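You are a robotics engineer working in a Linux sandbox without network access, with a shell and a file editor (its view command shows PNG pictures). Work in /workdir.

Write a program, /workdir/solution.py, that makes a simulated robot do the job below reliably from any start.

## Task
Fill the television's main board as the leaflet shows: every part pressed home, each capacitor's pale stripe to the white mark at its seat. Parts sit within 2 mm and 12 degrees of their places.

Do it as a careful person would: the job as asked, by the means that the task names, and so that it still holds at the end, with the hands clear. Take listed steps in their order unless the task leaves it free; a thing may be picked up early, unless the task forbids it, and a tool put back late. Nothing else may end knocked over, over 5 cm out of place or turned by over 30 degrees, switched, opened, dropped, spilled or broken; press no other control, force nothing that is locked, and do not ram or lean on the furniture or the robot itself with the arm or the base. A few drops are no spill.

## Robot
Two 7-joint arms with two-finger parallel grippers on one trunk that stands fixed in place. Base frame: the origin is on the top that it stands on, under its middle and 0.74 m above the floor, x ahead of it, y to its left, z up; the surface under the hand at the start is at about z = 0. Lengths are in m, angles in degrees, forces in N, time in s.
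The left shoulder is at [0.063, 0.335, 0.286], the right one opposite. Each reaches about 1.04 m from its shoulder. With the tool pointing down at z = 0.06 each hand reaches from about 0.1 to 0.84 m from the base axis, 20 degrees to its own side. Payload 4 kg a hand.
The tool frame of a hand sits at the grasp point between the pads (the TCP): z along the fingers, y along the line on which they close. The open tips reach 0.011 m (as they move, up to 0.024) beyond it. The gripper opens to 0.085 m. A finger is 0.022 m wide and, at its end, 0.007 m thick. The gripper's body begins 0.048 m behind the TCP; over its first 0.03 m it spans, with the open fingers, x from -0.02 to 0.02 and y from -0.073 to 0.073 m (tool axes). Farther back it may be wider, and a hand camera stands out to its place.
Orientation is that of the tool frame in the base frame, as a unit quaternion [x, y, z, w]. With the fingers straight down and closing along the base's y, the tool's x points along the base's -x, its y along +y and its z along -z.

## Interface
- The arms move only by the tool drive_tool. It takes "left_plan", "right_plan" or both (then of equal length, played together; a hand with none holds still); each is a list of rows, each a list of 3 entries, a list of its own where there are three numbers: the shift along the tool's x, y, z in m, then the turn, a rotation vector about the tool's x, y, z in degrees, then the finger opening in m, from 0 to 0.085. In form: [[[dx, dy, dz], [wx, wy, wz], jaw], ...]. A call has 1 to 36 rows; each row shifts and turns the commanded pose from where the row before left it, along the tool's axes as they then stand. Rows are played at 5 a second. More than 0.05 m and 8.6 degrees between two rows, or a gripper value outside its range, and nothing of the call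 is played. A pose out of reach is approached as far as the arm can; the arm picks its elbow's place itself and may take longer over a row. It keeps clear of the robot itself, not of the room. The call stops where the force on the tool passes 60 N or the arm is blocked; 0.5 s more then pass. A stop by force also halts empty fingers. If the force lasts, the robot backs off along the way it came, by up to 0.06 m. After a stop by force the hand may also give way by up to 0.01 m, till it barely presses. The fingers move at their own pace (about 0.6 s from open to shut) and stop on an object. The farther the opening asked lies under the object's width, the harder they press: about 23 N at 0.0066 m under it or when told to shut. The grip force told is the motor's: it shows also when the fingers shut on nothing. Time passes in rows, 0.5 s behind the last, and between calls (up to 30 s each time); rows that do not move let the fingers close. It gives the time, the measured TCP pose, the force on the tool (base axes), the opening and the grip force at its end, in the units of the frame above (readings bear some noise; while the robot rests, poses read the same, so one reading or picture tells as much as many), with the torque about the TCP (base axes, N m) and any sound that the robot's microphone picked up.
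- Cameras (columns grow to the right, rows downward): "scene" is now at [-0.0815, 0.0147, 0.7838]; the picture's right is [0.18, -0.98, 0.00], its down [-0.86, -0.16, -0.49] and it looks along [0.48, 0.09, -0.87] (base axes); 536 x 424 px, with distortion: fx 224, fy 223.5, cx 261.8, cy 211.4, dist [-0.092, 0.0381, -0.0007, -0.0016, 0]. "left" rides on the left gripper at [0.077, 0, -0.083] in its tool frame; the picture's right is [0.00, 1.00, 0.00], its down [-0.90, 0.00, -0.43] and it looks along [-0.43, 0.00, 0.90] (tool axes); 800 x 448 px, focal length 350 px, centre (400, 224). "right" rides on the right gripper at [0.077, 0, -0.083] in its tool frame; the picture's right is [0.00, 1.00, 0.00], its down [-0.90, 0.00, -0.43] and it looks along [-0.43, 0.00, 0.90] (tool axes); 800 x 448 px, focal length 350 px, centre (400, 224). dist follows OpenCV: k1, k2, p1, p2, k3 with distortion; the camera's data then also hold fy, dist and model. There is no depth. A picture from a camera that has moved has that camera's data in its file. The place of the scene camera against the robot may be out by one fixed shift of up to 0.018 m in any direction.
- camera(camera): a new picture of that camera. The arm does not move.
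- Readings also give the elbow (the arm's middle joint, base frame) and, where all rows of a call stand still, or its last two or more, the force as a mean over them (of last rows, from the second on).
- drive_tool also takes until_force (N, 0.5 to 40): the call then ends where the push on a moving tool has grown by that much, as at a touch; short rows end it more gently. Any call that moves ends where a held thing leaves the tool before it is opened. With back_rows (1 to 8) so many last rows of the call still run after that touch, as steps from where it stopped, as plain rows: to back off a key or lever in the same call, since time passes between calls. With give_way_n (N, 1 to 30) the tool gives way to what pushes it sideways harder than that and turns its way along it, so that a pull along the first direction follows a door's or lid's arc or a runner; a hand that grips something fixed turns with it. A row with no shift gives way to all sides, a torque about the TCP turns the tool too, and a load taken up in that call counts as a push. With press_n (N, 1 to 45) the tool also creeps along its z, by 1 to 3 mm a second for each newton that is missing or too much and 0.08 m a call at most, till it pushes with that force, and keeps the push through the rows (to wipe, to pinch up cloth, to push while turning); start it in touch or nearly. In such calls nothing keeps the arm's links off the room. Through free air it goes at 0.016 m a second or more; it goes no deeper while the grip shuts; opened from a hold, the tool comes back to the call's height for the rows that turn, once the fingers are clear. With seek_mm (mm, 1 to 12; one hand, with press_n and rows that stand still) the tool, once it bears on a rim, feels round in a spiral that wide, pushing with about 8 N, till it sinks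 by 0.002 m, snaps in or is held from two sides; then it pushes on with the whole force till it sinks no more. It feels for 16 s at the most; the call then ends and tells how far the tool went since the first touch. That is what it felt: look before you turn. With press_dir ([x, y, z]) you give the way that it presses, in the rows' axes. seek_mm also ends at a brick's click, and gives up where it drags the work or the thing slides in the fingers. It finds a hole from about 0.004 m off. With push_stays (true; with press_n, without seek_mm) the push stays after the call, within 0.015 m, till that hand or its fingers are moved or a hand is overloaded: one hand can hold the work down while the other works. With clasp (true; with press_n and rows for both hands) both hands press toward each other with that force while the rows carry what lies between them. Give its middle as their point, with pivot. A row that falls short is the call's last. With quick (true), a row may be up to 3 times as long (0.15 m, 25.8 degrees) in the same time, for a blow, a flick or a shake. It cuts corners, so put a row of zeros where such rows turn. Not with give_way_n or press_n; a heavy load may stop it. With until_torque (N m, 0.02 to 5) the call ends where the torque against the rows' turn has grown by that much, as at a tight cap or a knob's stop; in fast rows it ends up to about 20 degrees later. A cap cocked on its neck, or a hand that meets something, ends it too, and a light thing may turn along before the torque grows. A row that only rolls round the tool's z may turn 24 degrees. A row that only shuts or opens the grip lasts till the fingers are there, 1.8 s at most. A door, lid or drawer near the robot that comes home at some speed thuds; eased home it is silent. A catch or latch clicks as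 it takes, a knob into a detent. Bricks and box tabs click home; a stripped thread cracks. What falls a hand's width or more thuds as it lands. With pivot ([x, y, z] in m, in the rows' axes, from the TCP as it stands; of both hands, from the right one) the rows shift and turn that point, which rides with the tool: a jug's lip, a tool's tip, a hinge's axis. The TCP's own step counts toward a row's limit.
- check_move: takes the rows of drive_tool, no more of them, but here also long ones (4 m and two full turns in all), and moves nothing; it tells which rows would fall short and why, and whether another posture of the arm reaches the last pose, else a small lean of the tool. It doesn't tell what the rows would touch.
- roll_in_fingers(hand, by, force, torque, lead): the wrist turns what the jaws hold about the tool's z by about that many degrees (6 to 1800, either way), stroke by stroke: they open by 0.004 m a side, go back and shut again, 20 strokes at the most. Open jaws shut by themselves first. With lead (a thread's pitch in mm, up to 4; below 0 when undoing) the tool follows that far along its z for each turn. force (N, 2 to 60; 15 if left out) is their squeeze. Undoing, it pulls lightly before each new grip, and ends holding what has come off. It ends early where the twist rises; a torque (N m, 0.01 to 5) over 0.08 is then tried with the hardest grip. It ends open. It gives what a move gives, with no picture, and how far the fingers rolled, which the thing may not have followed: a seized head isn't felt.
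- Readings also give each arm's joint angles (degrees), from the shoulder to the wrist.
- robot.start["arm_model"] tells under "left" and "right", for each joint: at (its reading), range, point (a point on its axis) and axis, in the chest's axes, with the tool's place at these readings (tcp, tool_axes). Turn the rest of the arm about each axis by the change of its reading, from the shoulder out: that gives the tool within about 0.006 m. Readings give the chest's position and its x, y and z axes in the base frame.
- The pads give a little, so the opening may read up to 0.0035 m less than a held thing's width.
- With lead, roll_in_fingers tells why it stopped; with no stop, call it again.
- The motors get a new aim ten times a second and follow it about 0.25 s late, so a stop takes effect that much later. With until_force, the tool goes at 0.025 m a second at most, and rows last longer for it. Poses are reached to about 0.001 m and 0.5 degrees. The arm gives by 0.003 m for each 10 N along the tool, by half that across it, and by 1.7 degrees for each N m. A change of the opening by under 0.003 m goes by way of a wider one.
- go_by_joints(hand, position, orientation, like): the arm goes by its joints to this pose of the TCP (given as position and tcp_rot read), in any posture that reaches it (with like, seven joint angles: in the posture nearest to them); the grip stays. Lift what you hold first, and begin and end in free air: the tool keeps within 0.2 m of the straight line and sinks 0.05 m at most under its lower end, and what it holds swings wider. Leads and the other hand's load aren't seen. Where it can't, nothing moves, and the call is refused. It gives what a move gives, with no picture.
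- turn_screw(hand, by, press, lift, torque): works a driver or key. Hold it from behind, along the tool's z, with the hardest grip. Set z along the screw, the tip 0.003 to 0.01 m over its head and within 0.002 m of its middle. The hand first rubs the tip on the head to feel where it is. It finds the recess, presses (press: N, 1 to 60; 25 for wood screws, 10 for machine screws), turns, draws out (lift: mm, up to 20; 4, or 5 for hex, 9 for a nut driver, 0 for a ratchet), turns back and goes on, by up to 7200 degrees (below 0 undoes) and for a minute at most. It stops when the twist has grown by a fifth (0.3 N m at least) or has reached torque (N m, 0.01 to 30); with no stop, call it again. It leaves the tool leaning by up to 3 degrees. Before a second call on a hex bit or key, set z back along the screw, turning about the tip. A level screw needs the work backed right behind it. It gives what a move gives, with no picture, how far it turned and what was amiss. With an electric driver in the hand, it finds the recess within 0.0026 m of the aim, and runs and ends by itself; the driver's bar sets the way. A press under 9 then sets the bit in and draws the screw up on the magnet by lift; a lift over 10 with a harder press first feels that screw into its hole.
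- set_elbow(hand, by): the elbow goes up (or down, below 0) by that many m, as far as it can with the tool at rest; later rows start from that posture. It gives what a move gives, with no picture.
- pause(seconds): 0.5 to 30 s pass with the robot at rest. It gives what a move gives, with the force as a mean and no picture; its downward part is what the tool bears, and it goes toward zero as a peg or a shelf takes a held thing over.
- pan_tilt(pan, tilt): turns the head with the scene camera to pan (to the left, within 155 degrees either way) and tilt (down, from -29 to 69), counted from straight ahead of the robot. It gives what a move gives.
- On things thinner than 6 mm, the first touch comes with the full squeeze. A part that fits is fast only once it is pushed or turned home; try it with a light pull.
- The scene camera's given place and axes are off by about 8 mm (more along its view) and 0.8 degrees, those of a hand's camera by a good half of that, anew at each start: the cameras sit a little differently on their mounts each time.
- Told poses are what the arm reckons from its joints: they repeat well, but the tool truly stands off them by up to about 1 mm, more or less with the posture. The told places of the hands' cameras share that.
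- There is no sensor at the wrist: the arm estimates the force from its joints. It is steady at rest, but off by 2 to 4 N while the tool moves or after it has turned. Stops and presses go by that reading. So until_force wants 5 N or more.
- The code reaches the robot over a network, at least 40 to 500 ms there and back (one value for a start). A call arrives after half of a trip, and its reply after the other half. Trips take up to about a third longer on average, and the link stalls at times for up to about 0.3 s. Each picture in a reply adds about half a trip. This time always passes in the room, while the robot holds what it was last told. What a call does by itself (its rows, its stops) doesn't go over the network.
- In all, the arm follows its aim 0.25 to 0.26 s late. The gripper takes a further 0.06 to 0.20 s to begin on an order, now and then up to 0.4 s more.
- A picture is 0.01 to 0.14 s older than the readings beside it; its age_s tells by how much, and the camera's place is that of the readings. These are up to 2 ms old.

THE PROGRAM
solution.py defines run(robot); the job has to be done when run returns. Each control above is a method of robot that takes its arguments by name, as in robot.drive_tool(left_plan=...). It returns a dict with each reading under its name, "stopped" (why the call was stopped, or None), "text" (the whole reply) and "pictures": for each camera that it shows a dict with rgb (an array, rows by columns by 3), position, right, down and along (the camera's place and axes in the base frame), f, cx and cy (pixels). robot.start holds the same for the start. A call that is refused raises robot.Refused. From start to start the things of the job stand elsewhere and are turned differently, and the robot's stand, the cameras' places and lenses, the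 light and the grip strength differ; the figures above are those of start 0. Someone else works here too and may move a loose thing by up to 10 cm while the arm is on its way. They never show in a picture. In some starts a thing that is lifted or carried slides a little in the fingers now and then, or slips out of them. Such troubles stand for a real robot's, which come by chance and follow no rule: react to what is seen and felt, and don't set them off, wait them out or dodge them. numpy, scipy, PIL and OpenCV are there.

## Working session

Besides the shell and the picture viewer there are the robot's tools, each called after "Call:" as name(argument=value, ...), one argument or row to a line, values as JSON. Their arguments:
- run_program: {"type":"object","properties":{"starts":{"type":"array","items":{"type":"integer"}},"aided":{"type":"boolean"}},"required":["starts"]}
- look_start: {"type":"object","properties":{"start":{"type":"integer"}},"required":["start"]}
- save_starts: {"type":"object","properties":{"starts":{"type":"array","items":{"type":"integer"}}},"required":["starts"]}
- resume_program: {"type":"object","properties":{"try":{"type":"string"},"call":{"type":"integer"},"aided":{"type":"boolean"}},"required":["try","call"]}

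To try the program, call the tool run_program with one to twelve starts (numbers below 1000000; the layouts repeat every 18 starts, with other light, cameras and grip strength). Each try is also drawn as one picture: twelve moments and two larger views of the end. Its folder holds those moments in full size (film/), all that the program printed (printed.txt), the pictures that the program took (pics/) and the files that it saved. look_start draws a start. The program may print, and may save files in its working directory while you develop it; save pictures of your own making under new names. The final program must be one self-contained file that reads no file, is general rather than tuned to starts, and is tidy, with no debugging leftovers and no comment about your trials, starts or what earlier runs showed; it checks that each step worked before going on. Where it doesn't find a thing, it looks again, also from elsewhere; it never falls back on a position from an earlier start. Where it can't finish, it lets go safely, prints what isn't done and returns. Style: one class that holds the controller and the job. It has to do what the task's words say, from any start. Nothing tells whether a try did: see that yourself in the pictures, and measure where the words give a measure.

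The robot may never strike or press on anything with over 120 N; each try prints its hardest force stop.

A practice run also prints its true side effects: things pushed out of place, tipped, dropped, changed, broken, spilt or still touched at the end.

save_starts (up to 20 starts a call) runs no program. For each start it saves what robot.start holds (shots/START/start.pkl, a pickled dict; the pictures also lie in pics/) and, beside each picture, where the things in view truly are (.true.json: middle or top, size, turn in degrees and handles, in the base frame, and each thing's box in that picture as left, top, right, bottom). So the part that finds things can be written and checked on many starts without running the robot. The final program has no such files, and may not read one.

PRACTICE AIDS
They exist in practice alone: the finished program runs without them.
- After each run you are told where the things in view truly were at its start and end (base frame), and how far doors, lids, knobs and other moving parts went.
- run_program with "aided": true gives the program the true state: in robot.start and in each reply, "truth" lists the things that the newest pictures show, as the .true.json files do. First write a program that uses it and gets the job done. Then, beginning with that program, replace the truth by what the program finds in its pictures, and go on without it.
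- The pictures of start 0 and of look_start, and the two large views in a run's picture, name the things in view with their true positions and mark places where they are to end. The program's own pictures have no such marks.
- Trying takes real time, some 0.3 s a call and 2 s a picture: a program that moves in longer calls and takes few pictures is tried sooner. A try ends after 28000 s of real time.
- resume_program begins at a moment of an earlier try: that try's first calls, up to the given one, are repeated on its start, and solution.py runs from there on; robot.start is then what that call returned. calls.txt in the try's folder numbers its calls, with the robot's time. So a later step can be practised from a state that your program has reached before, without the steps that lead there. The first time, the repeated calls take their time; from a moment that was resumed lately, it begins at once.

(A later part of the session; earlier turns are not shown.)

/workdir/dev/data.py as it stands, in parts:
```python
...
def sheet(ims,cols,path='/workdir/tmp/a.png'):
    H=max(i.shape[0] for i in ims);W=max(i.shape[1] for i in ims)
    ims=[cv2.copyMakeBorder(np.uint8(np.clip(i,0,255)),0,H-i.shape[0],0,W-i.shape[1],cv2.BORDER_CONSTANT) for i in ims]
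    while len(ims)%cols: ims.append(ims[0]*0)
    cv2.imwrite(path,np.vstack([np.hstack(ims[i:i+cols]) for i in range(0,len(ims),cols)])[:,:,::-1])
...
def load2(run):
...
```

```bash
cd /workdir && awk '/^#95 /,/^#112 /' runs/018_start14/log.txt | cut -c1-420 | head -40; echo; awk '/^#57 /,/^#78 /' runs/018_start9/log.txt | cut -c1-260
```

```text
#95 155.00 drive {'left_plan': 12} [493.8 354.2 315.1] F [3.5, 1.0, 0.2] w 59.60 0.00 q [-10  18 -10  83   3  78  36]
#96 picture 17
#98 159.20 drive {'left_plan': 12} [492.2 377.7 315.4] F [3.4, 0.1, 0.0] w 59.60 0.10 q [ -2  17   5  84  -1  78 -36]
#99 picture 18
#101 163.20 drive {'left_plan': 11} [469.4 379.7 315. ] F [1.7, 1.3, 0.1] w 59.60 0.00 q [   7   14   18   88   -4   77 -112]
#102 picture 19
tumbled delay line 0.67 [477.18 364.37 199.47] [-0.01  0.01  1.  ]
round [0.59 0.22 0.83 0.21 0.67 0.21 0.67 0.21] 180
grip False 8.90 24.90 15.71 84 [477.37 364.24 225.74  59.     0.12   0.19]
#104 180.40 drive {'left_plan': 32} [478.7 364.8 265.5] F [1.2, -0.3, 0.3] w 24.80 0.10 q [-23  19 -25  92   9  70 117]
#105 picture 20
see delay line [-0.33 -0.29  0.  ] [-0.   0.  -0.1] 0.68
#106 183.60 drive {'left_plan': 9, 'until_force': 8} [478.7 365.2 225.5] F [0.6, 0.9, 0.8] w 24.80 0.10 q [-23  22 -25  97  10  63 116]
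#107 185.00 drive {'left_plan': 1} [478.7 365.2 225.6] F [0.4, 1.3, 1.2] w 8.80 42.90 q [-23  22 -25  97  10  63 116]
#108 186.40 drive {'right_plan': 1} [469.5 350.1 184.7] F [5.4, -0.1, -1.5] w 22.80 0.00 q [  42   66  -25   96    5  -68 -158]
#109 187.90 drive {'right_plan': 3} [408.2 247.4 185.2] F [4.5, -0.9, -2.5] w 22.80 0.10 q [  37   65  -29  119    7  -87 -153]
#110 192.20 drive {'left_plan': 17} [521.4 419.9 205.1] F [2.3, 1.3, -0.7] w 8.80 43.10 q [-8 26  4 90 -1 62 12]
#111 195.80 go_by {'hand': 'right'} [481.4 274.8 458.2] F [0.8, -2.0, -0.5] w 22.80 0.10 q [  43   42  -16  104    4  -78 -104]
#112 199.50 go_by {'hand': 'right'} [450.  192.8 794.7] F [-1.0, -0.8, 0.6] w 22.80 0.10 q [ 45  21 -10  89   2 -69 -51]

#57 77.10 drive {'left_plan': 12} [336.4 186.3 135.7] F [0.1, -2.0, 0.7] w 60.50 0.00 q [  32   15    6  125   -3   38 -112]
#58 picture 14
tumbled delay line 0.68 [337.77 162.1   33.55] [0.01 0.   1.  ]
round [0.7  0.18 0.72 0.23 0.67 0.21 0.67 0.21] 195
grip True 8.90 24.90 7.00 156 [ 337.64  161.94   51.05 -137.5     0.54   -0.35]
#60 88.10 drive {'left_plan': 7} [336.6 161.3 113.5] F [0.2, -0.7, 0.5] w 25.40 0.10 q [ 26  20  -6 124   4  35 -78]
#61 picture 15
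see delay line [-0.   -0.14 -0.  ] [-0.   -0.    0.35] 0.73
#62 91.70 drive {'left_plan': 14, 'until_force': 8} [335.8 162.2  51.4] F [-0.5, 0.1, 1.1] w 25.40 0.10 q [ 29  29  -3 128   6  21 -81]
#63 93.00 drive {'left_plan': 1} [336.3 162.2  51.6] F [-0.6, 0.1, 0.1] w 9.00 39.30 q [ 29  29  -3 128   6  21 -81]
#64 94.60 drive {'left_plan': 5} [338.1 144.5 128.9] F [0.2, -1.6, -0.8] w 9.00 38.80 q [ 30  19  -3 122   2  39 -87]
#65 picture 16
  true load [1.87 0.04 7.15] yaw 179.66 tilt 179
load [ 0.   -0.05  0.85] [ 0.  0. -0.] 0.66
board [324.52  27.45] -128.76 9632 0.80
#66 98.60 drive {'left_plan': 14, 'until_force': 8} [339.5 144.   62.5] F [-0.7, 1.9, -0.5] w 9.00 38.10 q [ 30  28  -4 125   4  25 -89]
#67 100.60 drive {'left_plan': 6, 'until_force': 6} [338.9 143.4  51.7] F [0.5, -0.8, 0.5] w 9.00 38.60 q [ 31  30  -3 126   4  23 -89] stopped in row 6 (left hand): touch
#68 102.20 drive {'left_plan': 5, 'press_n': 15} [338.9 143.4  51.5] F [-1.6, 0.4, 14.8] w 9.00 38.50 q [ 31  30  -3 126   5  22 -90]
press 15 [-0.18  0.47  0.97]
#69 103.80 drive {'left_plan': 5, 'press_n': 26} [339.1 143.2  51.4] F [-3.0, 1.7, 24.8] w 9.00 39.20 q [ 31  30  -2 126   5  22 -90]
press 26 [-0.2   0.78  0.87]
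#70 105.40 drive {'left_plan': 5, 'press_n': 34} [339.4 143.   51.4] F [-4.6, 2.6, 32.6] w 9.00 38.70 q [ 31  30  -3 126   5  22 -90]
press 34 [-0.24  1.14  0.87]
#71 106.50 drive {'left_plan': 5, 'until_force': 10} [339.4 143.1  51.5] F [0.2, 0.1, 1.8] w 9.00 39.10 q [ 31  30  -3 126   4  23 -89] stopped in row 2 (left hand): touch
#72 108.10 drive {'left_plan': 5, 'press_n': np.float64(25.0)} [339.4 142.9  51.4] F [-3.3, 2.4, 23.8] w 9.00 38.80 q [ 32  30  -2 126   4  23 -89]
press 25.00 [-0.16  1.2   0.87]
#73 109.60 drive {'left_plan': 1} [339.3 142.9  51.4] F [-0.5, -0.3, 0.5] w 16.80 0.00 q [ 32  30  -2 126   4  23 -89]
#74 111.00 drive {'left_plan': 4} [339.4 143.5 104.3] F [0.1, -0.5, 0.5] w 16.80 0.10 q [ 29  22  -4 123   2  33 -87]
#75 picture 17
board [324.64  27.17] -128.75 9998 0.81
see delay line [ 0.   -0.    1.64] [0. 0. 0.] 0.66
#76 115.00 drive {'left_plan': 14} [397.5 -34.  403.9] F [-0.6, 0.1, 1.3] w 0.00 31.50 q [ 34  28 -24  54  11  99 -16]
#77 picture 18
grip True 34.00 50.00 25.00 120 [605.19 237.61  61.07 128.44   0.     0.  ]
#79 118.40 drive {'left_plan': 11} [604.8 237.7 114.3] F [-0.5, -0.3, 0.6] w 49.50 0.10 q [ -2  45 -22  79  18  59  28]
#80 picture 19
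see heat sink [0.23 0.9  0.  ] [0.   0.   0.08] 0.69
#81 121.70 drive {'left_plan': 12, 'until_force': 8} [605.  235.8  62.4] F [-1.2, -0.2, 0.1] w 49.50 0.10 q [ -1  49 -20  81  20  52  27]
#82 123.40 drive {'left_plan': 1} [605.1 236.1  62.5] F [-1.0, -0.4, -0.1] w 33.90 38.90 q [ -1  49 -20  81  20  52  27]
#83 124.80 drive {'left_plan': 4} [601.7 233.1 146.1] F [0.4, -1.0, 0.0] w 33.90 38.60 q [ -2  42 -22  77  17  63  28]
DROP 14
#84 127.00 drive {'left_plan': 8} [610.5 217.5 145.7] F [0.0, 0.3, 0.2] w 53.80 0.00 q [  0  44 -22  74  17  64  27]
#85 128.30 drive {'left_plan': 3} [610.4 217.6 145.8] F [-0.3, 0.6, 0.7] w 53.80 0.00 q [  0  44 -22  74  17  64  27]
PRINT heat sink: DROPPED
#86 131.10 drive {'left_plan': 11} [399.4 -34.  404.6] F [0.4, 1.0, 0.0] w 0.00 31.10 q [ 35  28 -23  53  11 100 -15]
#87 picture 20
board [324.11  27.51] -128.81 21795 0.73
spot [ 434.14 -165.05   20.  ]
tumbled heat sink 0 0 0
#88 135.00 drive {'left_plan': 7} [518.5 196.9 379.5] F [0.6, 0.9, -0.5] w 0.00 31.30 q [  7  23 -13  63   5  93 -20]
spot [610.95 218.33  20.  ]
#103 140.80 drive {'left_plan': 18} [598.3 205.2 134.5] F [-0.3, -0.3, -0.1] w 60.50 0.00 q [ -6  47 -38  77  30  65  97]
#104 picture 21
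#106 144.20 drive {'left_plan': 12} [620.9 204.  134.7] F [-0.5, 0.4, -0.9] w 60.50 0.10 q [  2  46 -19  71  15  64  28]
#107 picture 22
#109 147.50 drive {'left_plan': 12} [625.2 225.9 134.9] F [0.9, 0.6, -0.2] w 60.50 0.20 q [ 10  44   1  72   0  62 -37]
#110 picture 23
#112 150.90 drive {'left_plan': 12} [605.  234.9 134.7] F [-0.1, 0.0, 0.1] w 60.50 0.20 q [  21   42   21   78  -16   61 -105]
#113 picture 24
tumbled heat sink 0.59 [602.02 234.22  41.82] [-0.   -0.01  1.  ]
round [0.79 0.4  0.42 0.23 0.59 0.3  0.27 0.3 ] 0
grip True 34.00 50.00 25.00 120 [602.05 233.97  67.7  128.45   0.52   0.15]
#115 177.30 drive {'left_plan': 21} [600.9 233.3 112.2] F [-1.0, -0.5, 0.1] w 50.30 0.10 q [  0  45 -19  79  16  58  29]
#116 picture 25
see heat sink [0.03 0.03 0.  ] [-0.   -0.    0.07] 0.66
#117 180.40 drive {'left_plan': 11, 'until_force': 8} [600.9 234.2  68.1] F [1.3, 0.3, 0.9] w 50.30 0.10 q [  0  48 -18  81  17  53  28]
#118 182.10 drive {'left_plan': 1} [600.8 234.3  68. ] F [1.4, 1.2, 0.3] w 33.90 38.70 q [  0  48 -18  81  17  53  28]
#119 185.20 drive {'left_plan': 12} [345.1 -35.1 144.6] F [1.9, 1.9, 0.4] w 33.90 39.10 q [ 39  32 -19  96  12  53 -24]
#120 picture 26
load [0.   0.01 0.02] [0. 0. 0.] 0.58
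board [324.81  27.83] -128.75 13130 0.87
#121 189.10 drive {'left_plan': 14, 'until_force': 8} [347.  -34.2  80.6] F [-1.4, 0.2, 0.9] w 33.90 38.30 q [ 40  38 -17 100  15  43 -26]
#122 190.90 drive {'left_plan': 6, 'until_force': 6} [346.9 -34.3  72.9] F [0.2, -0.9, -0.8] w 33.90 39.30 q [ 40  39 -16 100  15  42 -26] stopped in row 6 (left hand): touch
#123 192.50 drive {'left_plan': 5, 'press_n': 15} [346.8 -34.4  68.3] F [-2.1, 2.6, 14.7] w 33.90 38.70 q [ 41  39 -16 100  15  41 -26] heard: snap
press 15 [-0.23  0.32  0.46]
#124 194.10 drive {'left_plan': 5, 'press_n': np.float64(25.0)} [346.7 -34.4  68.3] F [-4.2, 5.2, 24.9] w 33.90 39.30 q [ 41  39 -16 100  15  41 -26]
press 25.00 [-0.16  0.25  0.46]
#125 195.80 drive {'left_plan': 1} [346.7 -34.3  68.2] F [0.8, -0.9, -0.2] w 42.10 0.00 q [ 41  39 -16 101  15  41 -26]
#126 197.20 drive {'left_plan': 4} [346.8 -34.4 101.8] F [0.5, -1.5, -1.1] w 42.10 0.00 q [ 40  36 -17  99  14  46 -25]
#127 picture 27
board [324.91  27.42] -128.78 12758 0.86
see heat sink [ 0.    0.   -0.09] [ 0.  0. -0.] 0.68
#128 200.20 drive {'left_plan': 9} [399.2 -31.2 405.1] F [-0.5, 0.0, -1.8] w 0.00 30.70 q [ 36  27 -19  54   8  99 -13]
#129 picture 28
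grip True 15.90 31.90 17.00 168 [ 468.95  303.11   54.23 -141.56   -0.      0.  ]
#131 203.60 drive {'left_plan': 11} [465.6 304.  112.3] F [0.6, 0.1, -1.0] w 32.00 0.10 q [  5  28   3 110  -2  42 -39]
#132 picture 29
see tuner can [0.39 1.07 0.  ] [0.   0.   0.82] 0.61
#133 206.90 drive {'left_plan': 12, 'until_force': 8} [468.6 300.9  54.7] F [-0.4, -1.1, -0.1] w 32.00 0.10 q [  6  35   3 112  -3  32 -40]
#134 208.20 drive {'left_plan': 1} [468.3 301.3  54.6] F [-1.7, 0.3, -0.7] w 16.00 38.40 q [  6  35   3 112  -3  32 -40]
#135 210.40 drive {'left_plan': 8} [391.4 137.2 143. ] F [-0.1, -0.7, 0.0] w 16.00 38.80 q [ 31  22   2 112  -1  45 -68]
DROP 15
#136 211.60 drive {'left_plan': 3} [391.4 130.9 143. ] F [-0.4, -1.5, 0.0] w 35.50 0.10 q [ 32  22   2 111  -1  45 -69]
#137 212.80 drive {'left_plan': 3} [391.5 131.1 143. ] F [0.0, -1.3, 0.0] w 35.50 0.10 q [ 32  22   2 112  -1  45 -69]
PRINT tuner can: DROPPED
#138 215.60 drive {'left_plan': 11} [397.9 -31.1 405.3] F [-0.3, -1.3, -0.4] w 0.00 31.40 q [ 38  26 -16  55   7  98 -13]
#139 picture 30
board [324.44  27.4 ] -128.76 21144 0.73
spot [396.01 205.69  20.  ]
#154 223.00 drive {'left_plan': 14} [380.3 194.7 133.9] F [-1.2, -2.7, -1.1] w 60.50 0.10 q [ -4  24 -34 118  19  43  98]
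#155 picture 31
#157 226.30 drive {'left_plan': 12} [404.  190.  135.6] F [-0.5, -0.8, -1.0] w 60.50 0.10 q [ 11  22 -13 115   7  42  31]
#158 picture 32
#160 229.60 drive {'left_plan': 12} [412.  211.4 136. ] F [-0.1, -1.7, -0.1] w 60.50 0.10 q [ 24  21   7 115  -4  42 -32]
#161 picture 33
#163 233.00 drive {'left_plan': 12} [392.5 222.7 136.1] F [-1.5, -2.9, -0.3] w 60.50 0.00 q [  39   20   28  120  -14   42 -101]
#164 picture 34
tumbled tuner can 0.64 [384.87 209.16  15.52] [-0.1   0.98  0.19]
grip False 57.90 73.90 14.18 66 [383.33 209.98  32.77  61.82  -2.72  -5.08]
#166 254.40 drive {'left_plan': 29} [378.7 212.4 112.6] F [-0.5, -3.0, -1.2] w 74.50 0.00 q [ -4  22 -30 127  21  29  76]
#167 picture 35
see tuner can [-0.02  0.04 -0.23] [ 0.01 -0.07 -0.01] 0.64
#168 258.80 drive {'left_plan': 18, 'until_force': 8} [381.9 209.5  32.5] F [0.9, 1.4, 0.7] w 74.50 0.10 q [  9  33 -14 130  33  12  64]
#169 260.60 drive {'left_plan': 1} [382.2 209.8  32.9] F [0.6, 1.3, 1.1] w 58.10 38.90 q [  8  33 -14 131  33  12  64]
#170 265.20 drive {'left_plan': 20} [519.8 419.7 204.1] F [0.4, 2.3, -0.4] w 58.10 38.00 q [-11  27   0  90   0  62  11]
#171 267.60 go_by {'hand': 'right'} [452.7 155.9 825.1] F [-5.7, -1.8, -0.2] w 85.00 0.00 q [ 43  18 -10  90   0 -68 -32]
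#172 270.20 go_by {'hand': 'right'} [473.5 258.  513. ] F [-6.5, 0.3, -0.4] w 85.00 0.10 q [ 52  35  -3 106   0 -76 -67]
#173 272.60 go_by {'hand': 'right'} [405.1 247.9 226.2] F [-3.4, 0.7, -0.3] w 85.00 0.10 q [ 56  53  -3 121   0 -85 -98]
#174 274.20 drive {'left_plan': 5} [469.1 349.4 185.5] F [0.5, 2.3, 0.3] w 58.10 38.60 q [ -9  21  -8 103   3  54  29]
#175 275.80 drive {'right_plan': 5} [450.  259.7 162.7] F [-3.9, 0.9, -1.0] w 32.00 0.10 q [  53   62    0  112    6  -85 -100]
#176 279.40 drive {'right_plan': 15, 'until_force': 8} [485.6 320.5 162.3] F [-2.0, -1.9, -0.7] w 32.00 0.00 q [  53   64   -1   99    5  -73 -101]
#177 280.60 drive {'right_plan': 1} [485.4 321.6 162.6] F [0.0, -1.2, 0.2] w 16.00 39.40 q [  53   64   -1   98    5  -73 -101]
#178 282.20 drive {'left_plan': 1} [469.4 349.5 185.2] F [0.0, 2.1, 0.4] w 66.70 0.00 q [ -9  21  -8 103   3  54  29]
#179 283.60 drive {'left_plan': 4} [469.6 349.8 210.3] F [0.9, 1.0, 0.7] w 66.70 0.00 q [ -9  20  -8 101   3  58  29]
#180 284.80 drive {'left_plan': 3} [469.6 349.8 300.3] F [0.0, 2.0, 0.5] w 66.70 0.00 q [-9 15 -8 90  2 74 30]
#181 288.40 go_by {'hand': 'right'} [470.  350.  185.1] F [2.9, 0.9, -3.4] w 16.00 39.40 q [  42   66  -25   96    5  -68 -158]
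#196 293.10 drive {'left_plan': 12} [470.6 349.6 327.9] F [-0.3, 1.2, 0.2] w 60.50 0.10 q [-20  15 -22  85   5  80 113]
#197 picture 36
#199 296.40 drive {'left_plan': 12} [492.6 354.6 327. ] F [-0.7, 2.1, 0.8] w 60.50 0.20 q [-9 17 -8 82  2 80 36]
#200 picture 37
#202 299.50 drive {'left_plan': 11} [490.3 376.9 327.2] F [0.3, 1.2, 0.1] w 60.50 0.00 q [ -2  16   6  82  -1  80 -36]
#203 picture 38
#205 302.80 drive {'left_plan': 12} [468.1 379.6 327.2] F [-1.4, 1.0, 0.6] w 60.50 0.00 q [   7   14   19   87   -4   79 -112]
#206 picture 39
tumbled tuner can 0.61 [478.94 363.87 212.55] [ 0.   -0.01  1.  ]
round [0.79 0.22 0.38 0.2  0.61 0.17 0.47 0.19] 15
#207 check left hand would fall short: row 7, 8 (row 7: the arm would meet the other arm; short by 0.055 m and 0.0 degrees; no clear posture reaches the last pose from here)
#208 check left hand would fall short: row 7, 8 (row 7: the arm would meet the other arm; short by 0.1 m and 0.0 degrees; no clear posture reaches the last pose from here)
#209 check left hand would fall short: row 7, 8 (row 7: the arm would meet the other arm; short by 0.055 m and 0.0 degrees; no clear posture reaches the last pose from here)
#210 check left hand would fall short: row 6, 7, 8 (row 6: the arm would meet the other arm; short by 0.013 m and 0.0 degrees; no clear posture reaches the last pose from here)
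#211 check left hand would fall short: row 7, 8 (row 7: the arm would meet the other arm; short by 0.056 m and 0.0 degrees; no clear posture reaches the last pose from here; it does with the tool turned by [17.0, 22.0, -11.0] degrees about the base axes)
grip False 57.90 73.90 23.81 108 [478.9  363.94 230.26 -30.75  -0.08   0.05]
#213 318.90 drive {'left_plan': 5} [477.9 363.6 274.9] F [-1.4, -0.1, -1.2] w 74.50 0.00 q [  11   17   22   92   -7   71 -137]
#214 picture 40
see tuner can [-0.21 -0.13 -0.  ] [ 0.   -0.01  0.37] 0.59
#215 321.70 drive {'left_plan': 10, 'until_force': 8} [478.  364.1 230.1] F [0.7, -0.6, 3.1] w 74.50 0.10 q [  11   19   22   98   -8   63 -136]
#216 323.40 drive {'left_plan': 1} [478.  364.  230.6] F [1.1, -0.2, 2.5] w 58.10 38.30 q [  11   19   22   98   -8   63 -136]
#217 324.40 drive {'right_plan': 1} [470.2 349.9 184.9] F [2.3, 1.8, -1.8] w 29.60 0.00 q [  42   66  -25   96    5  -68 -158]
#218 325.60 drive {'right_plan': 3} [408.6 247.2 184.8] F [5.1, 1.6, -1.7] w 29.60 0.00 q [  37   65  -29  119    7  -87 -153]
#219 330.30 drive {'left_plan': 20} [519.7 419.7 206.1] F [2.6, 2.0, 2.0] w 58.10 38.40 q [-18  27 -10  90   5  62   6]
#220 333.60 go_by {'hand': 'right'} [481.9 275.2 457.8] F [-1.1, -1.3, -2.5] w 29.60 0.00 q [  43   42  -16  104    4  -78 -104]
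#221 337.10 go_by {'hand': 'right'} [449.9 193.7 793.4] F [-2.7, -1.7, -0.8] w 29.60 0.20 q [ 45  21 -10  89   2 -69 -50]
#222 340.40 go_by {'hand': 'right'} [ 305.9  -35.3 1086.9] F [-0.9, -2.1, 1.3] w 29.60 0.00 q [ 46   0  -3  74   0 -60   0]
#223 341.40 drive {'left_plan': 2} [518.5 419.8 205.9] F [1.7, 1.8, 1.9] w 58.10 38.50 q [-18  27 -10  90   5  62   6]
#224 345.00 go_by {'hand': 'right'} [442.  165.1 824.5] F [-2.7, -1.8, 1.7] w 29.60 0.00 q [ 48  18  -5  90   0 -68 -54]
< truncated lines 176-405 >
...ive {'right_plan': 3} [408.7 247.1 185.3] F [1.3, 1.2, 0.2] w 29.60 0.00 q [  37   65  -29  119    7  -87 -153]
#539 795.10 drive {'left_plan': 20} [518.4 420.1 204.8] F [0.2, 3.5, 0.1] w 58.10 38.10 q [-30  30 -30  90  16  63  -3]
#540 798.40 go_by {'hand': 'right'} [481.3 274.9 458.3] F [-2.5, -1.2, -2.4] w 29.60 0.00 q [  43   43  -16  104    4  -78 -103]
#541 801.90 go_by {'hand': 'right'} [449.8 193.3 793.9] F [-4.4, -2.2, 0.9] w 29.60 0.00 q [ 45  21 -10  89   2 -69 -50]
#542 805.30 go_by {'hand': 'right'} [ 305.1  -35.6 1086.8] F [-4.9, -3.8, 3.1] w 29.60 0.10 q [ 45   0  -4  75   0 -60   0]
#543 806.30 drive {'left_plan': 2} [519.4 420.3 205.7] F [0.5, 2.4, 0.9] w 58.10 39.70 q [-31  30 -30  90  16  64  -3]
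#544 809.90 go_by {'hand': 'right'} [443.1 164.3 823.9] F [-5.3, -2.1, 2.3] w 29.60 0.10 q [ 48  18  -5  90   0 -68 -54]
#545 813.40 go_by {'hand': 'right'} [465.8 262.8 512.7] F [-3.0, -1.8, 0.4] w 29.60 0.00 q [  52   35   -4  106    0  -76 -108]
#546 817.10 go_by {'hand': 'right'} [405.4 247.8 225.9] F [-1.0, -0.2, 0.5] w 29.60 0.00 q [  58   53    0  122    0  -85 -164]
#547 818.70 drive {'left_plan': 5} [468.7 350.  185.6] F [0.6, 2.9, 0.3] w 58.10 38.50 q [-30  26 -39 103  19  57  14]
#548 820.50 drive {'right_plan': 6} [426.4 274.  140.3] F [0.5, 0.6, 0.5] w 32.00 0.20 q [  42   69  -20  111    9  -85 -160]
#549 824.10 drive {'right_plan': 15, 'until_force': 8} [462.  334.6 139.6] F [-0.3, -0.2, -0.6] w 32.00 0.20 q [  39   73  -28   97   10  -73 -154]
#550 825.40 drive {'right_plan': 1} [462.  334.5 139.6] F [0.0, -0.9, -0.6] w 16.00 38.60 q [  39   73  -28   97   10  -73 -154]
#551 826.60 drive {'left_plan': 1} [468.8 350.1 185.4] F [0.6, 1.8, 0.0] w 66.70 0.00 q [-30  26 -39 103  19  57  14]
#552 828.00 drive {'left_plan': 4} [469.4 350.2 211. ] F [-0.7, 2.9, 0.4] w 66.70 0.10 q [-31  24 -39 100  17  61  15]
#553 829.20 drive {'left_plan': 3} [469.1 350.5 300.8] F [0.0, 2.8, -1.6] w 66.70 0.10 q [-34  19 -43  89  13  76  19]
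#554 830.30 go_by {'hand': 'right'} [470.4 350.5 185.3] F [2.0, 0.4, -0.9] w 16.00 39.00 q [  42   66  -25   95    5  -68 -158]
#569 834.90 drive {'left_plan': 12} [470.4 349.5 327. ] F [-0.2, 1.4, 0.4] w 60.80 0.00 q [-45  25 -64  85  23  83  95]
#570 picture 71
#572 838.00 drive {'left_plan': 11} [492.5 355.2 326.8] F [0.3, 3.8, -0.2] w 60.80 0.10 q [-31  22 -42  80  15  82  25]
#573 picture 72
#575 841.30 drive {'left_plan': 12} [491.  376.6 326.8] F [0.7, 2.3, 1.0] w 60.80 0.10 q [-23  19 -25  81   8  81 -45]
#576 picture 73
#578 844.50 drive {'left_plan': 11} [467.6 380.2 327.2] F [-0.4, 1.7, -0.5] w 60.80 0.00 q [ -14   14   -9   86    2   79 -119]
#579 picture 74
tumbled tuner can 0.60 [478.76 364.78 212.35] [0.01 0.01 1.  ]
round [0.73 0.2  0.42 0.22 0.6  0.18 0.45 0.16] 0
#580 check left hand would fall short: row 13, 14 (row 13: the arm would meet the other arm; short by 0.055 m and 0.0 degrees; no clear posture reaches the last pose from here)
#581 check left hand would fall short: row 14, 15 (row 14: the arm would meet the other arm; short by 0.1 m and 0.0 degrees; no clear posture reaches the last pose from here)
#582 check left hand would fall short: row 14, 15 (row 14: the arm would meet the other arm; short by 0.055 m and 0.0 degrees; no clear posture reaches the last pose from here)
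#583 check left hand would fall short: row 13, 14, 15 (row 13: the arm would meet the other arm; short by 0.011 m and 7.0 degrees; no clear posture reaches the last pose from here)
#584 check left hand would fall short: row 14, 15 (row 14: the arm would meet the other arm; short by 0.056 m and 0.0 degrees; no clear posture reaches the last pose from here; it does with the tool turned by [17.0, 22.0, -11.0] degrees about the base axes)
grip False 57.90 73.90 23.91 108 [478.68 364.67 230.07 -31.04   0.36  -0.22]
#586 859.00 drive {'left_plan': 5} [477.5 363.9 274. ] F [-0.7, 0.8, 0.6] w 73.70 0.00 q [ -10   17   -7   92    2   70 -146]
#587 picture 75
see tuner can [ 0.1  -0.03 -0.  ] [0.   0.   0.26] 0.65
#588 861.60 drive {'left_plan': 9, 'until_force': 8} [478.5 364.9 229.9] F [-0.8, -0.5, -0.1] w 73.70 0.00 q [ -10   19   -7   97    2   62 -147]
#589 863.30 drive {'left_plan': 1} [478.1 364.8 230. ] F [-0.2, -1.1, -0.7] w 58.10 38.70 q [ -10   19   -7   97    2   62 -147]
#590 864.40 drive {'right_plan': 1} [470.2 350.6 185.3] F [-1.2, 0.1, -1.8] w 29.60 0.10 q [  42   66  -25   95    5  -68 -158]
#591 865.60 drive {'right_plan': 3} [408.4 247.1 184.9] F [1.2, -0.2, -2.5] w 29.60 0.00 q [  37   65  -29  119    7  -87 -153]
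#592 870.20 drive {'left_plan': 20} [519.3 420.8 205.6] F [1.6, 2.4, 0.1] w 58.10 39.30 q [-36  32 -40  89  22  65  -8]
#593 873.50 go_by {'hand': 'right'} [482.5 275.5 457. ] F [-4.3, -0.1, -2.9] w 29.60 0.20 q [  42   43  -17  104    4  -78 -104]
#594 877.00 go_by {'hand': 'right'} [449.9 193.6 793.7] F [-4.9, -2.1, -2.2] w 29.60 0.00 q [ 45  21 -10  89   2 -69 -51]
#595 880.50 go_by {'hand': 'right'} [ 305.6  -34.9 1086.7] F [-5.4, -4.1, 2.5] w 29.60 0.00 q [ 46   0  -3  74   0 -60   0]
#596 881.50 drive {'left_plan': 2} [519.2 419.5 205.6] F [2.0, 1.9, -0.6] w 58.10 38.50 q [-36  32 -40  89  22  65  -8]
#597 883.10 set_e {'hand': 'left', 'by': 0.2} [519.  419.4 205.2] F [1.4, 1.7, -1.4] w 58.10 38.90 q [-24  28 -19  90  10  62   1] left hand out of reach, approached as far as the arm can: row 1
#598 886.60 go_by {'hand': 'right'} [442.4 164.8 825.5] F [-5.1, -1.9, 2.1] w 29.60 0.00 q [ 48  18  -4  90   0 -68 -54]
#599 890.20 go_by {'hand': 'right'} [465.6 263.4 513.3] F [-3.2, -1.9, 0.2] w 29.60 0.10 q [  52   35   -4  106    0  -76 -108]
#600 893.80 go_by {'hand': 'right'} [405.2 247.6 225.4] F [-0.8, 1.1, -0.2] w 29.60 0.00 q [  58   52    0  122    0  -84 -164]
#601 895.40 drive {'left_plan': 5} [469.5 350.9 185.4] F [0.9, 1.9, 0.1] w 58.10 39.00 q [-23  24 -28 103  13  55  20]
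#602 897.20 drive {'right_plan': 6} [427.7 275.1 141.4] F [0.6, 0.3, 0.5] w 31.60 0.00 q [  43   69  -20  110    8  -86 -160]
#603 900.80 drive {'right_plan': 14, 'until_force': 8} [462.8 335.7 140.3] F [-0.7, -1.1, -0.9] w 31.60 0.00 q [  39   73  -28   96   10  -73 -154]
#604 902.00 drive {'right_plan': 1} [462.3 336.2 141.6] F [-1.7, -0.9, -0.2] w 16.00 38.90 q [  39   73  -28   96   10  -73 -154]
#605 903.40 drive {'left_plan': 1} [469.3 351.  185.4] F [0.7, 1.3, -0.6] w 66.70 0.00 q [-23  24 -28 103  13  55  20]
#606 904.80 drive {'left_plan': 4} [468.8 350.7 210.5] F [0.9, 0.7, -0.5] w 66.70 0.20 q [-24  22 -29 100  12  59  21]
#607 906.00 drive {'left_plan': 3} [468.3 350.5 300.9] F [1.4, 1.4, -1.2] w 66.70 0.00 q [-25  16 -29  90   8  75  24]
#608 907.10 go_by {'hand': 'right'} [470.4 350.3 184.8] F [-1.3, -1.3, -1.4] w 16.00 39.20 q [  42   66  -25   95    5  -68 -158]
#623 911.80 drive {'left_plan': 12} [471.3 349.3 327.3] F [0.5, 0.5, -0.9] w 59.70 0.00 q [-36  20 -48  85  15  81 103]
#624 picture 76
#626 915.10 drive {'left_plan': 12} [492.2 354.4 326.2] F [0.7, 2.5, -0.8] w 59.70 0.00 q [-23  19 -29  81   9  81  30]
#627 picture 77
#629 918.50 drive {'left_plan': 12} [491.2 377.6 326.7] F [1.2, 2.2, -0.2] w 59.70 0.00 q [-16  17 -14  82   4  80 -41]
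#630 picture 78
#632 921.80 drive {'left_plan': 12} [467.9 379.7 327.1] F [0.4, -0.3, 0.8] w 59.70 0.10 q [  -6   13    0   86    0   79 -116]
#633 picture 79
tumbled tuner can 0.60 [478.96 364.35 209.63] [ 0.   -0.01  1.  ]
round [0.78 0.24 0.38 0.21 0.6  0.18 0.47 0.18] 0
#634 check left hand would fall short: row 7, 8 (row 7: the arm would meet the other arm; short by 0.058 m and 0.0 degrees; no clear posture reaches the last pose from here)
#635 check left hand would fall short: row 7, 8 (row 7: the arm would meet the other arm; short by 0.101 m and 0.0 degrees; no clear posture reaches the last pose from here)
#636 check left hand would fall short: row 7, 8 (row 7: the arm would meet the other arm; short by 0.059 m and 0.0 degrees; no clear posture reaches the last pose from here)
#637 check left hand would fall short: row 6, 7, 8 (row 6: the arm would meet the other arm; short by 0.014 m and 0.0 degrees; no clear posture reaches the last pose from here)
#638 check left hand would fall short: row 7, 8 (row 7: the arm would meet the other arm; short by 0.058 m and 0.0 degrees; no clear posture reaches the last pose from here; it does with the tool turned by [17.0, 22.0, -11.0] degrees about the base axes)
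grip False 57.90 73.90 23.87 108 [478.99 364.41 227.38 -30.84  -0.19   0.11]
#640 935.50 drive {'left_plan': 5} [478.  365.4 271.4] F [-0.2, -0.2, -0.3] w 73.70 0.10 q [  -3   17    2   92    0   70 -143]
#641 picture 80
see tuner can [-0.28  0.18  0.  ] [ 0.   -0.    0.19] 0.60
#642 938.30 drive {'left_plan': 10, 'until_force': 8} [478.3 364.5 227.7] F [0.0, -0.7, -0.1] w 73.70 0.00 q [  -3   19    2   97    0   62 -143]
#643 940.00 drive {'left_plan': 1} [478.  364.7 227.9] F [-0.1, -0.3, -0.7] w 58.10 38.70 q [  -3   19    2   98   -1   62 -143]
#644 941.00 drive {'right_plan': 1} [470.3 350.3 184.9] F [-1.6, -0.8, -1.9] w 29.60 0.00 q [  42   66  -25   95    5  -68 -158]
#645 942.30 drive {'right_plan': 3} [408.2 246.5 185.2] F [0.4, 0.9, -0.2] w 29.60 0.10 q [  37   65  -29  119    7  -87 -153]
#646 944.60 drive {'left_plan': 20} [492.  383.  219.7] F [0.7, 0.0, -0.9] w 0.00 28.40 q [-11  22  -6  95   2  62 -94] stopped in row 8 (left hand): the held thing left the tool
PRINT tuner can: it slipped out of the fingers
#647 948.00 drive {'left_plan': 14} [518.4 420.5 205.6] F [0.5, 1.7, -0.2] w 0.00 27.50 q [-29  29 -28  90  15  63  -2]
#648 951.30 go_by {'hand': 'right'} [481.5 275.2 457.3] F [-4.3, -0.2, -1.5] w 29.60 0.10 q [  43   43  -16  104    4  -78 -104]
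#649 954.80 go_by {'hand': 'right'} [450.1 193.  793.8] F [-5.5, -1.3, -0.6] w 29.60 0.10 q [ 45  21 -10  89   2 -69 -51]
#650 958.20 go_by {'hand': 'right'} [ 306.2  -35.2 1086.4] F [-6.4, -2.3, 0.6] w 29.60 0.00 q [ 45   0  -4  74   0 -60   0]
#651 961.50 drive {'left_plan': 13} [400.2 -33.8 404.8] F [0.6, 0.6, 0.5] w 0.00 28.50 q [ 27  31 -43  53  21 101 -22]
#652 963.50 set_e {'hand': 'left', 'by': 0.2} [400.3 -33.7 404.9] F [-0.1, 1.2, -0.4] w 0.00 27.90 q [ 40  27 -13  53   6  99 -12] left hand out of reach, approached as far as the arm can: row 1
#653 picture 81
#654 check left hand would fall short: row 3, 4, 5 (row 3: the arm would meet the other arm; short by 0.012 m and 2.0 degrees; another posture of the arm reaches the last pose)
#655 check left hand would fall short: row 3, 4, 5, 6 (row 3: the arm would meet the other arm; short by 0.066 m and 12.0 degrees; another posture of the arm reaches the last pose)
grip True 33.60 49.60 25.29 157 [ 100.43 -229.91   63.18 -134.87   -8.5     8.47]
#657 967.50 drive {'left_plan': 13} [ 104.9 -224.4  113.9] F [0.7, 1.6, -0.4] w 49.50 0.00 q [  78   39   -1   88  -12   46 -116]
#658 picture 82
see line transformer [ 0.26 -0.51  0.  ] [0.  0.  0.1] 0.69
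#659 970.80 drive {'left_plan': 12, 'until_force': 8} [  98.  -229.1   64.2] F [-0.1, -0.7, 1.2] w 49.50 0.00 q [  79   44   -2   89  -13   39 -115]
#660 972.00 drive {'left_plan': 1} [  98.3 -229.7   65.6] F [-0.5, 0.2, 4.0] w 33.90 38.90 q [  79   44   -1   89  -13   39 -116]
#661 974.70 drive {'left_plan': 9} [308.7 -80.2 145.5] F [0.0, -0.1, -0.2] w 33.90 38.80 q [ 50  31   0  98 -16  49 -91]
#662 975.60 drive {'left_plan': 1} [309.4 -81.5 125.2] F [1.4, 0.2, -1.2] w 33.90 38.70 q [ 51  33   0  98 -16  46 -91]
DROP 16
#663 976.80 drive {'left_plan': 3} [313.7 -86.1 125.4] F [0.0, 1.1, 0.3] w 54.20 0.10 q [ 51  33   0  97 -16  47 -91]
#664 978.00 drive {'left_plan': 3} [313.7 -86.2 125.6] F [0.3, 1.2, 0.5] w 54.20 0.10 q [ 51  33   0  97 -16  47 -91]
PRINT line transformer: DROPPED
#665 981.40 drive {'left_plan': 14} [399.  -32.5 405.5] F [1.3, 0.7, -0.2] w 0.00 31.50 q [ 39  26 -13  54   6  99 -12]
#666 picture 83
board [324.62  27.44] -128.76 21070 0.69
spot [303.69 -87.18  20.  ]
#681 989.90 drive {'left_plan': 19} [285.6 -88.2 135.2] F [-1.8, -2.3, 0.3] w 60.50 0.00 q [ 35  40 -43  94  31  58  91]
#682 picture 84
#684 993.20 drive {'left_plan': 12} [ 299.7 -105.   135.4] F [-0.1, -0.7, 0.0] w 60.50 0.00 q [ 47  37 -22  90  16  55  25]
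#685 picture 85
#687 996.50 drive {'left_plan': 12} [320.  -93.7 135.1] F [0.0, 0.8, 0.1] w 60.50 0.00 q [ 57  35  -1  91   0  53 -38]
#688 picture 86
#690 999.80 drive {'left_plan': 12} [311.8 -72.4 135. ] F [-1.0, 0.3, 0.7] w 60.50 0.00 q [  70   33   19   96  -13   52 -105]
#691 picture 87
tumbled line transformer 0.60 [310.95 -84.91  59.  ] [-0.   -0.02  1.  ]
round [0.67 0.4  0.37 0.24 0.6  0.32 0.39 0.27] 15
grip True 33.60 49.60 25.00 180 [ 311.23  -85.21   75.19 -124.1     0.95    1.03]
#693 1021.10 drive {'left_plan': 2} [311.1 -85.8 127.9] F [-0.2, 1.4, -0.4] w 49.10 0.10 q [  69   36   18   92  -13   55 -102]
#694 picture 88
see line transformer [-0.09 -0.13 -0.  ] [-0.   -0.    0.01] 0.66
#695 1024.40 drive {'left_plan': 12, 'until_force': 8} [310.2 -84.6  75.4] F [0.3, -1.3, 0.8] w 49.10 0.00 q [  69   40   16   95  -15   47 -101]
#696 1026.10 drive {'left_plan': 1} [310.4 -84.7  75.6] F [0.0, -1.6, -0.4] w 33.90 39.00 q [  69   40   17   95  -15   47 -101]
#697 1027.60 drive {'left_plan': 4} [307.9 -83.1 145.1] F [-1.0, -0.6, -1.9] w 33.90 39.00 q [ 70  33  17  94 -11  54 -99]
#698 picture 89
load [ 0.   -0.04 -0.58] [0. 0. 0.] 0.59
board [324.4   27.48] -128.76 10462 0.93
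#699 1031.50 drive {'left_plan': 14, 'until_force': 8} [307.6 -83.5  80.7] F [-0.3, 0.3, -1.8] w 33.90 38.80 q [ 69  38  15  97 -14  45 -98]
#700 1033.30 drive {'left_plan': 6, 'until_force': 6} [308.6 -83.1  73.8] F [1.8, -1.1, -3.9] w 33.90 39.60 q [ 69  39  15  97 -14  44 -98] stopped in row 6 (left hand): touch
#701 1034.90 drive {'left_plan': 5, 'press_n': 15} [308.4 -83.2  69.2] F [1.5, 2.6, 9.9] w 33.90 38.70 q [ 69  40  15  97 -14  44 -98] heard: snap
press 15 [-0.95  0.53  0.62]
#702 1036.50 drive {'left_plan': 5, 'press_n': np.float64(25.0)} [308.6 -83.   69. ] F [-0.3, 8.3, 22.9] w 33.90 38.20 q [ 68  40  15  98 -14  43 -97]
press 25.00 [-1.01  0.56  0.42]
#703 1038.00 drive {'left_plan': 1} [308.5 -83.1  69.2] F [0.4, -0.2, 0.2] w 42.50 0.10 q [ 68  40  15  98 -14  43 -97]
#704 1039.40 drive {'left_plan': 4} [307.4 -83.5 107.5] F [0.8, 0.0, -0.1] w 42.50 0.10 q [ 69  36  16  96 -13  49 -99]
#705 picture 90
board [324.38  27.58] -128.77 9350 0.89
see line transformer [-0.    0.   -1.21] [ 0.  0. -0.] 0.65
#706 1042.00 drive {'left_plan': 7} [308.  -83.8 379.5] F [0.6, -1.9, -0.9] w 42.50 0.20 q [  70   23   19   64   -7   93 -104]
#707 1047.20 go_by {'hand': 'left'} [519.1 196.6 379.8] F [1.2, -0.6, -0.3] w 42.50 0.10 q [ 16  23   0  64   0  93 -16]
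PRINT Not done: fuse carrier (in its stand), fuse carrier (in its stand), coil can (in its stand), coil can (in its stand), relay (in its stand), short capacitor (in its stand), short capacitor (in its stand), yellow signal card (in its stand), blue signal car
```

```bash
cd /workdir && cat > dev/lg.sh <<'EOF'
#!/bin/sh
awk -v a=$2 -v b=$3 '/^#[0-9]+ /{n=substr($1,2)+0} n>=a&&n<=b' /workdir/runs/$1/log.txt | sed "s/drive {'//; s/_plan'//; s/ \+/ /g" | cut -c1-${4:-170} | head -70
EOF
chmod +x dev/lg.sh; dev/lg.sh 018_start3 174 178; dev/lg.sh 018_start3 188 190;  dev/lg.sh 018_start3 202 204; dev/lg.sh 018_start3 611 618; grep -n "picture" runs/018_start3/log.txt | awk -F'[#: ]' '$3>613 && $3<670' | tr '\n' ' '; sed -n 1,74p dev/data.py | grep -n "^def "
```

```text
#174 287.50 go_by {'hand': 'right'} [404.7 247.6 225.6] F [5.2, 0.8, 2.1] w 85.20 0.00 q [ 56 53 -2 122 0 -84 -89]
#175 289.30 left: 5} [469.5 349.4 184.8] F [-0.8, -0.8, -1.7] w 57.90 38.20 q [-28 25 -35 103 17 56 15]
#176 291.00 right: 5} [451.3 260.5 172.6] F [5.8, 0.1, 1.8] w 32.10 0.00 q [ 52 61 -1 113 6 -84 -90]
#177 293.80 right: 14, 'until_force': 8} [470.4 294.4 172.8] F [-0.5, -0.2, 0.2] w 32.10 0.20 q [ 53 62 -1 105 6 -77 -91] stopped in row 10 (right hand): touch
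PRINT tuner can: the right hand met something on its way to it
#178 295.10 right: 1} [470.7 294. 172.4] F [0.9, 0.4, -1.0] w 45.90 0.10 q [ 53 62 -1 105 6 -77 -91]
#188 316.90 left: 5} [469.6 349.2 183.8] F [-0.3, 1.1, -2.6] w 57.90 37.80 q [-27 25 -33 103 16 56 16]
#189 318.60 right: 5} [451.3 260.6 171.3] F [0.7, -0.4, 0.1] w 32.10 0.10 q [ 53 61 0 112 7 -84 -91]
#190 321.40 right: 14, 'until_force': 8} [470.8 295.2 170. ] F [-0.6, -1.8, -1.7] w 32.40 1.20 q [ 53 62 -1 105 7 -77 -91] stopped in row 10 (right hand): touch
PRINT tuner can: the right hand met something on its way to it
#202 346.40 right: 5} [451.6 260. 171.6] F [-1.1, -1.0, -0.5] w 32.40 0.00 q [ 53 61 0 112 6 -84 -91]
#203 349.90 right: 14, 'until_force': 8} [486. 320.7 171.1] F [0.9, -0.8, -1.5] w 32.70 1.80 q [ 53 63 0 99 6 -72 -92]
#204 351.10 right: 1} [486.3 319.3 166.9] F [2.1, -0.8, -4.9] w 15.90 38.10 q [ 53 64 0 99 6 -73 -92]
#611 1040.70 left: 12, 'until_force': 8} [ 132.8 -197.4 61.7] F [0.2, -0.3, -0.4] w 49.50 0.00 q [ 74 46 -12 86 12 48 -136]
#612 1042.00 left: 1} [ 132.6 -197.5 61.5] F [0.5, -0.7, -1.0] w 33.90 38.00 q [ 74 46 -12 86 12 48 -136]
#613 1044.00 left: 6} [ 188.5 -104. 145.1] F [1.3, -1.4, -1.8] w 33.90 37.60 q [ 64 30 -13 99 8 51 -126]
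DROP 16
#614 1045.50 left: 4} [194.5 -97.1 145.1] F [0.6, -2.6, 0.2] w 54.30 0.10 q [ 61 30 -15 100 9 51 -126]
#615 1046.90 left: 3} [194.6 -97.3 145.1] F [0.4, -2.5, 0.3] w 54.30 0.00 q [ 61 30 -15 100 9 51 -126]
PRINT line transformer: DROPPED
#616 1050.40 left: 14} [365.2 47.5 405.1] F [0.9, -1.2, 1.4] w 0.00 31.00 q [ 19 16 -33 71 9 94 2]
#617 picture 78
board [308.37 124.32] -143.37 22013 0.70
spot [163.69 -89.34 20. ]
504:#617 picture 78 508:#633 picture 79 510:#636 picture 80 512:#639 picture 81 514:#642 picture 82 519:#659 picture 83 521:#662 picture 84 523:#665 picture 85 525:#668 picture 86 15:def overlay(v,shape,place,size=300,things=(),half=None):
24:def load(f, mounts=None):
38:def sheet(ims,cols,path='/workdir/tmp/a.png'):
43:def load_start(s):
52:def LOG(*a): pass
53:def load2(run):
64:def drops(pattern='011'):
```

```bash
cd /workdir && sed -n '1,23p;38,42p;52,74p' dev/data.py
```

```text
import pickle, sys, time
for f in ('a_geom','b_model','c_board','d_parts','e_plan','f_job'):
    try: exec(open(f'/workdir/src/{f}.py').read())
    except FileNotFoundError: pass
np.set_printoptions(precision=2, suppress=True, linewidth=200)
import functools
class View:
    def __init__(s,**k): s.__dict__.update(k)
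    @property
    @functools.lru_cache(24)
    def rgb(s): return np.float32(s.rgb8)
    @property
    @functools.lru_cache(24)
    def tone(s): return tone_of(s.rgb)
def overlay(v,shape,place,size=300,things=(),half=None):
    P,_=outline(shape,apply(inv(place),v.camera[:3,3]));P=apply(place,P).reshape(-1,3)
    U=project(v,P);c=(U.min(0)+U.max(0))/2;h=half or np.ptp(U,axis=0).max()/2+6
    U=U[~hidden(v,P,[(place,shape.solids),*v.fingers,*things])]
    k=size/2/h
    im=cv2.warpAffine(v.rgb8,np.array([[k,0,size/2-k*c[0]],[0,k,size/2-k*c[1]]]),(size,size),flags=cv2.INTER_CUBIC)
    im=np.uint8((im/255)**.7*255)
    for u in (U-c)*k+size/2: cv2.circle(im,tuple(np.int32(u*16)),10,(255,0,255),-1,cv2.LINE_AA,4)
    return im
def sheet(ims,cols,path='/workdir/tmp/a.png'):
    H=max(i.shape[0] for i in ims);W=max(i.shape[1] for i in ims)
    ims=[cv2.copyMakeBorder(np.uint8(np.clip(i,0,255)),0,H-i.shape[0],0,W-i.shape[1],cv2.BORDER_CONSTANT) for i in ims]
    while len(ims)%cols: ims.append(ims[0]*0)
    cv2.imwrite(path,np.vstack([np.hstack(ims[i:i+cols]) for i in range(0,len(ims),cols)])[:,:,::-1])
def LOG(*a): pass
def load2(run):
    D=pickle.load(open(f'/workdir/runs/{run}/shots.pkl','rb'));out=[]
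    for s in D['shots']:
        p=s['pic'];j=BoardFiller.__new__(BoardFiller);j.__dict__.update(pickle.loads(s['job']));j.reading=s['reading'];j.printed=D['printed']
        told=pose(np.multiply(p['position'],1000),turn_of(np.transpose([p[n] for n in ('right','down','along')])));h=s['cam']
        tool=told@inv(MOUNT)
        if not hasattr(j,'helping'): j.helping=False;j.reading_error=dict(left=getattr(j,'reading_error',np.zeros(3)),right=np.zeros(3))
        for a,b in zip(j.parts,LEAFLET): a.kind=b[0]
        out.append(View(rgb8=cv2.imdecode(p['png'],1),told=told,camera=told@j.mount_error,tool=tool,focal=p['f'],centre=np.array([p['cx'],p['cy']])-.5,fingers=[(tool,finger_solids(j.opening()))],job=j,truth=s['truth'],n=s['n'],age=p.get('age_s')))
    return out
import re,glob
def drops(pattern='011'):
    out=[]
    for f in sorted(glob.glob(f'/workdir/runs/{pattern}*/log.txt')):
        run=f.split('/')[3];V=load2(run)
        for l in open(f):
            if l.startswith('DROP'):
                x=[float(a) for a in re.findall(r'-?\d+\.?\d*',l)];k,n0,n1=map(int,x[:3]);kind=LEAFLET[k][0]
                old=[t['centre'] for t in V[n0].truth if t['name']==kind.name]
                new=[t for v in V[n1:n1+5] for t in v.truth if t['name']==kind.name and all(norm(np.subtract(t['centre'],o))>.004 for o in old)]
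                out.append(Record(run=run,k=k,kind=kind,before=V[n0],seen=V[n0+1],after=V[n1],close=V[n1+1:n1+5],spots=np.reshape(x[3:],(-1,3)),true=new[-1] if new else None))
    return out
```

```bash
cd /workdir && cat > tmp/t.py <<'EOF'
exec(open('dev/data.py').read())
V=load2('018_start3')
sheet([cv2.resize(v.rgb8[60:400,170:630],None,fx=.9,fy=.9) for v in V[79:83]],2)
EOF
python3 tmp/t.py
```

```text
(no output)
```

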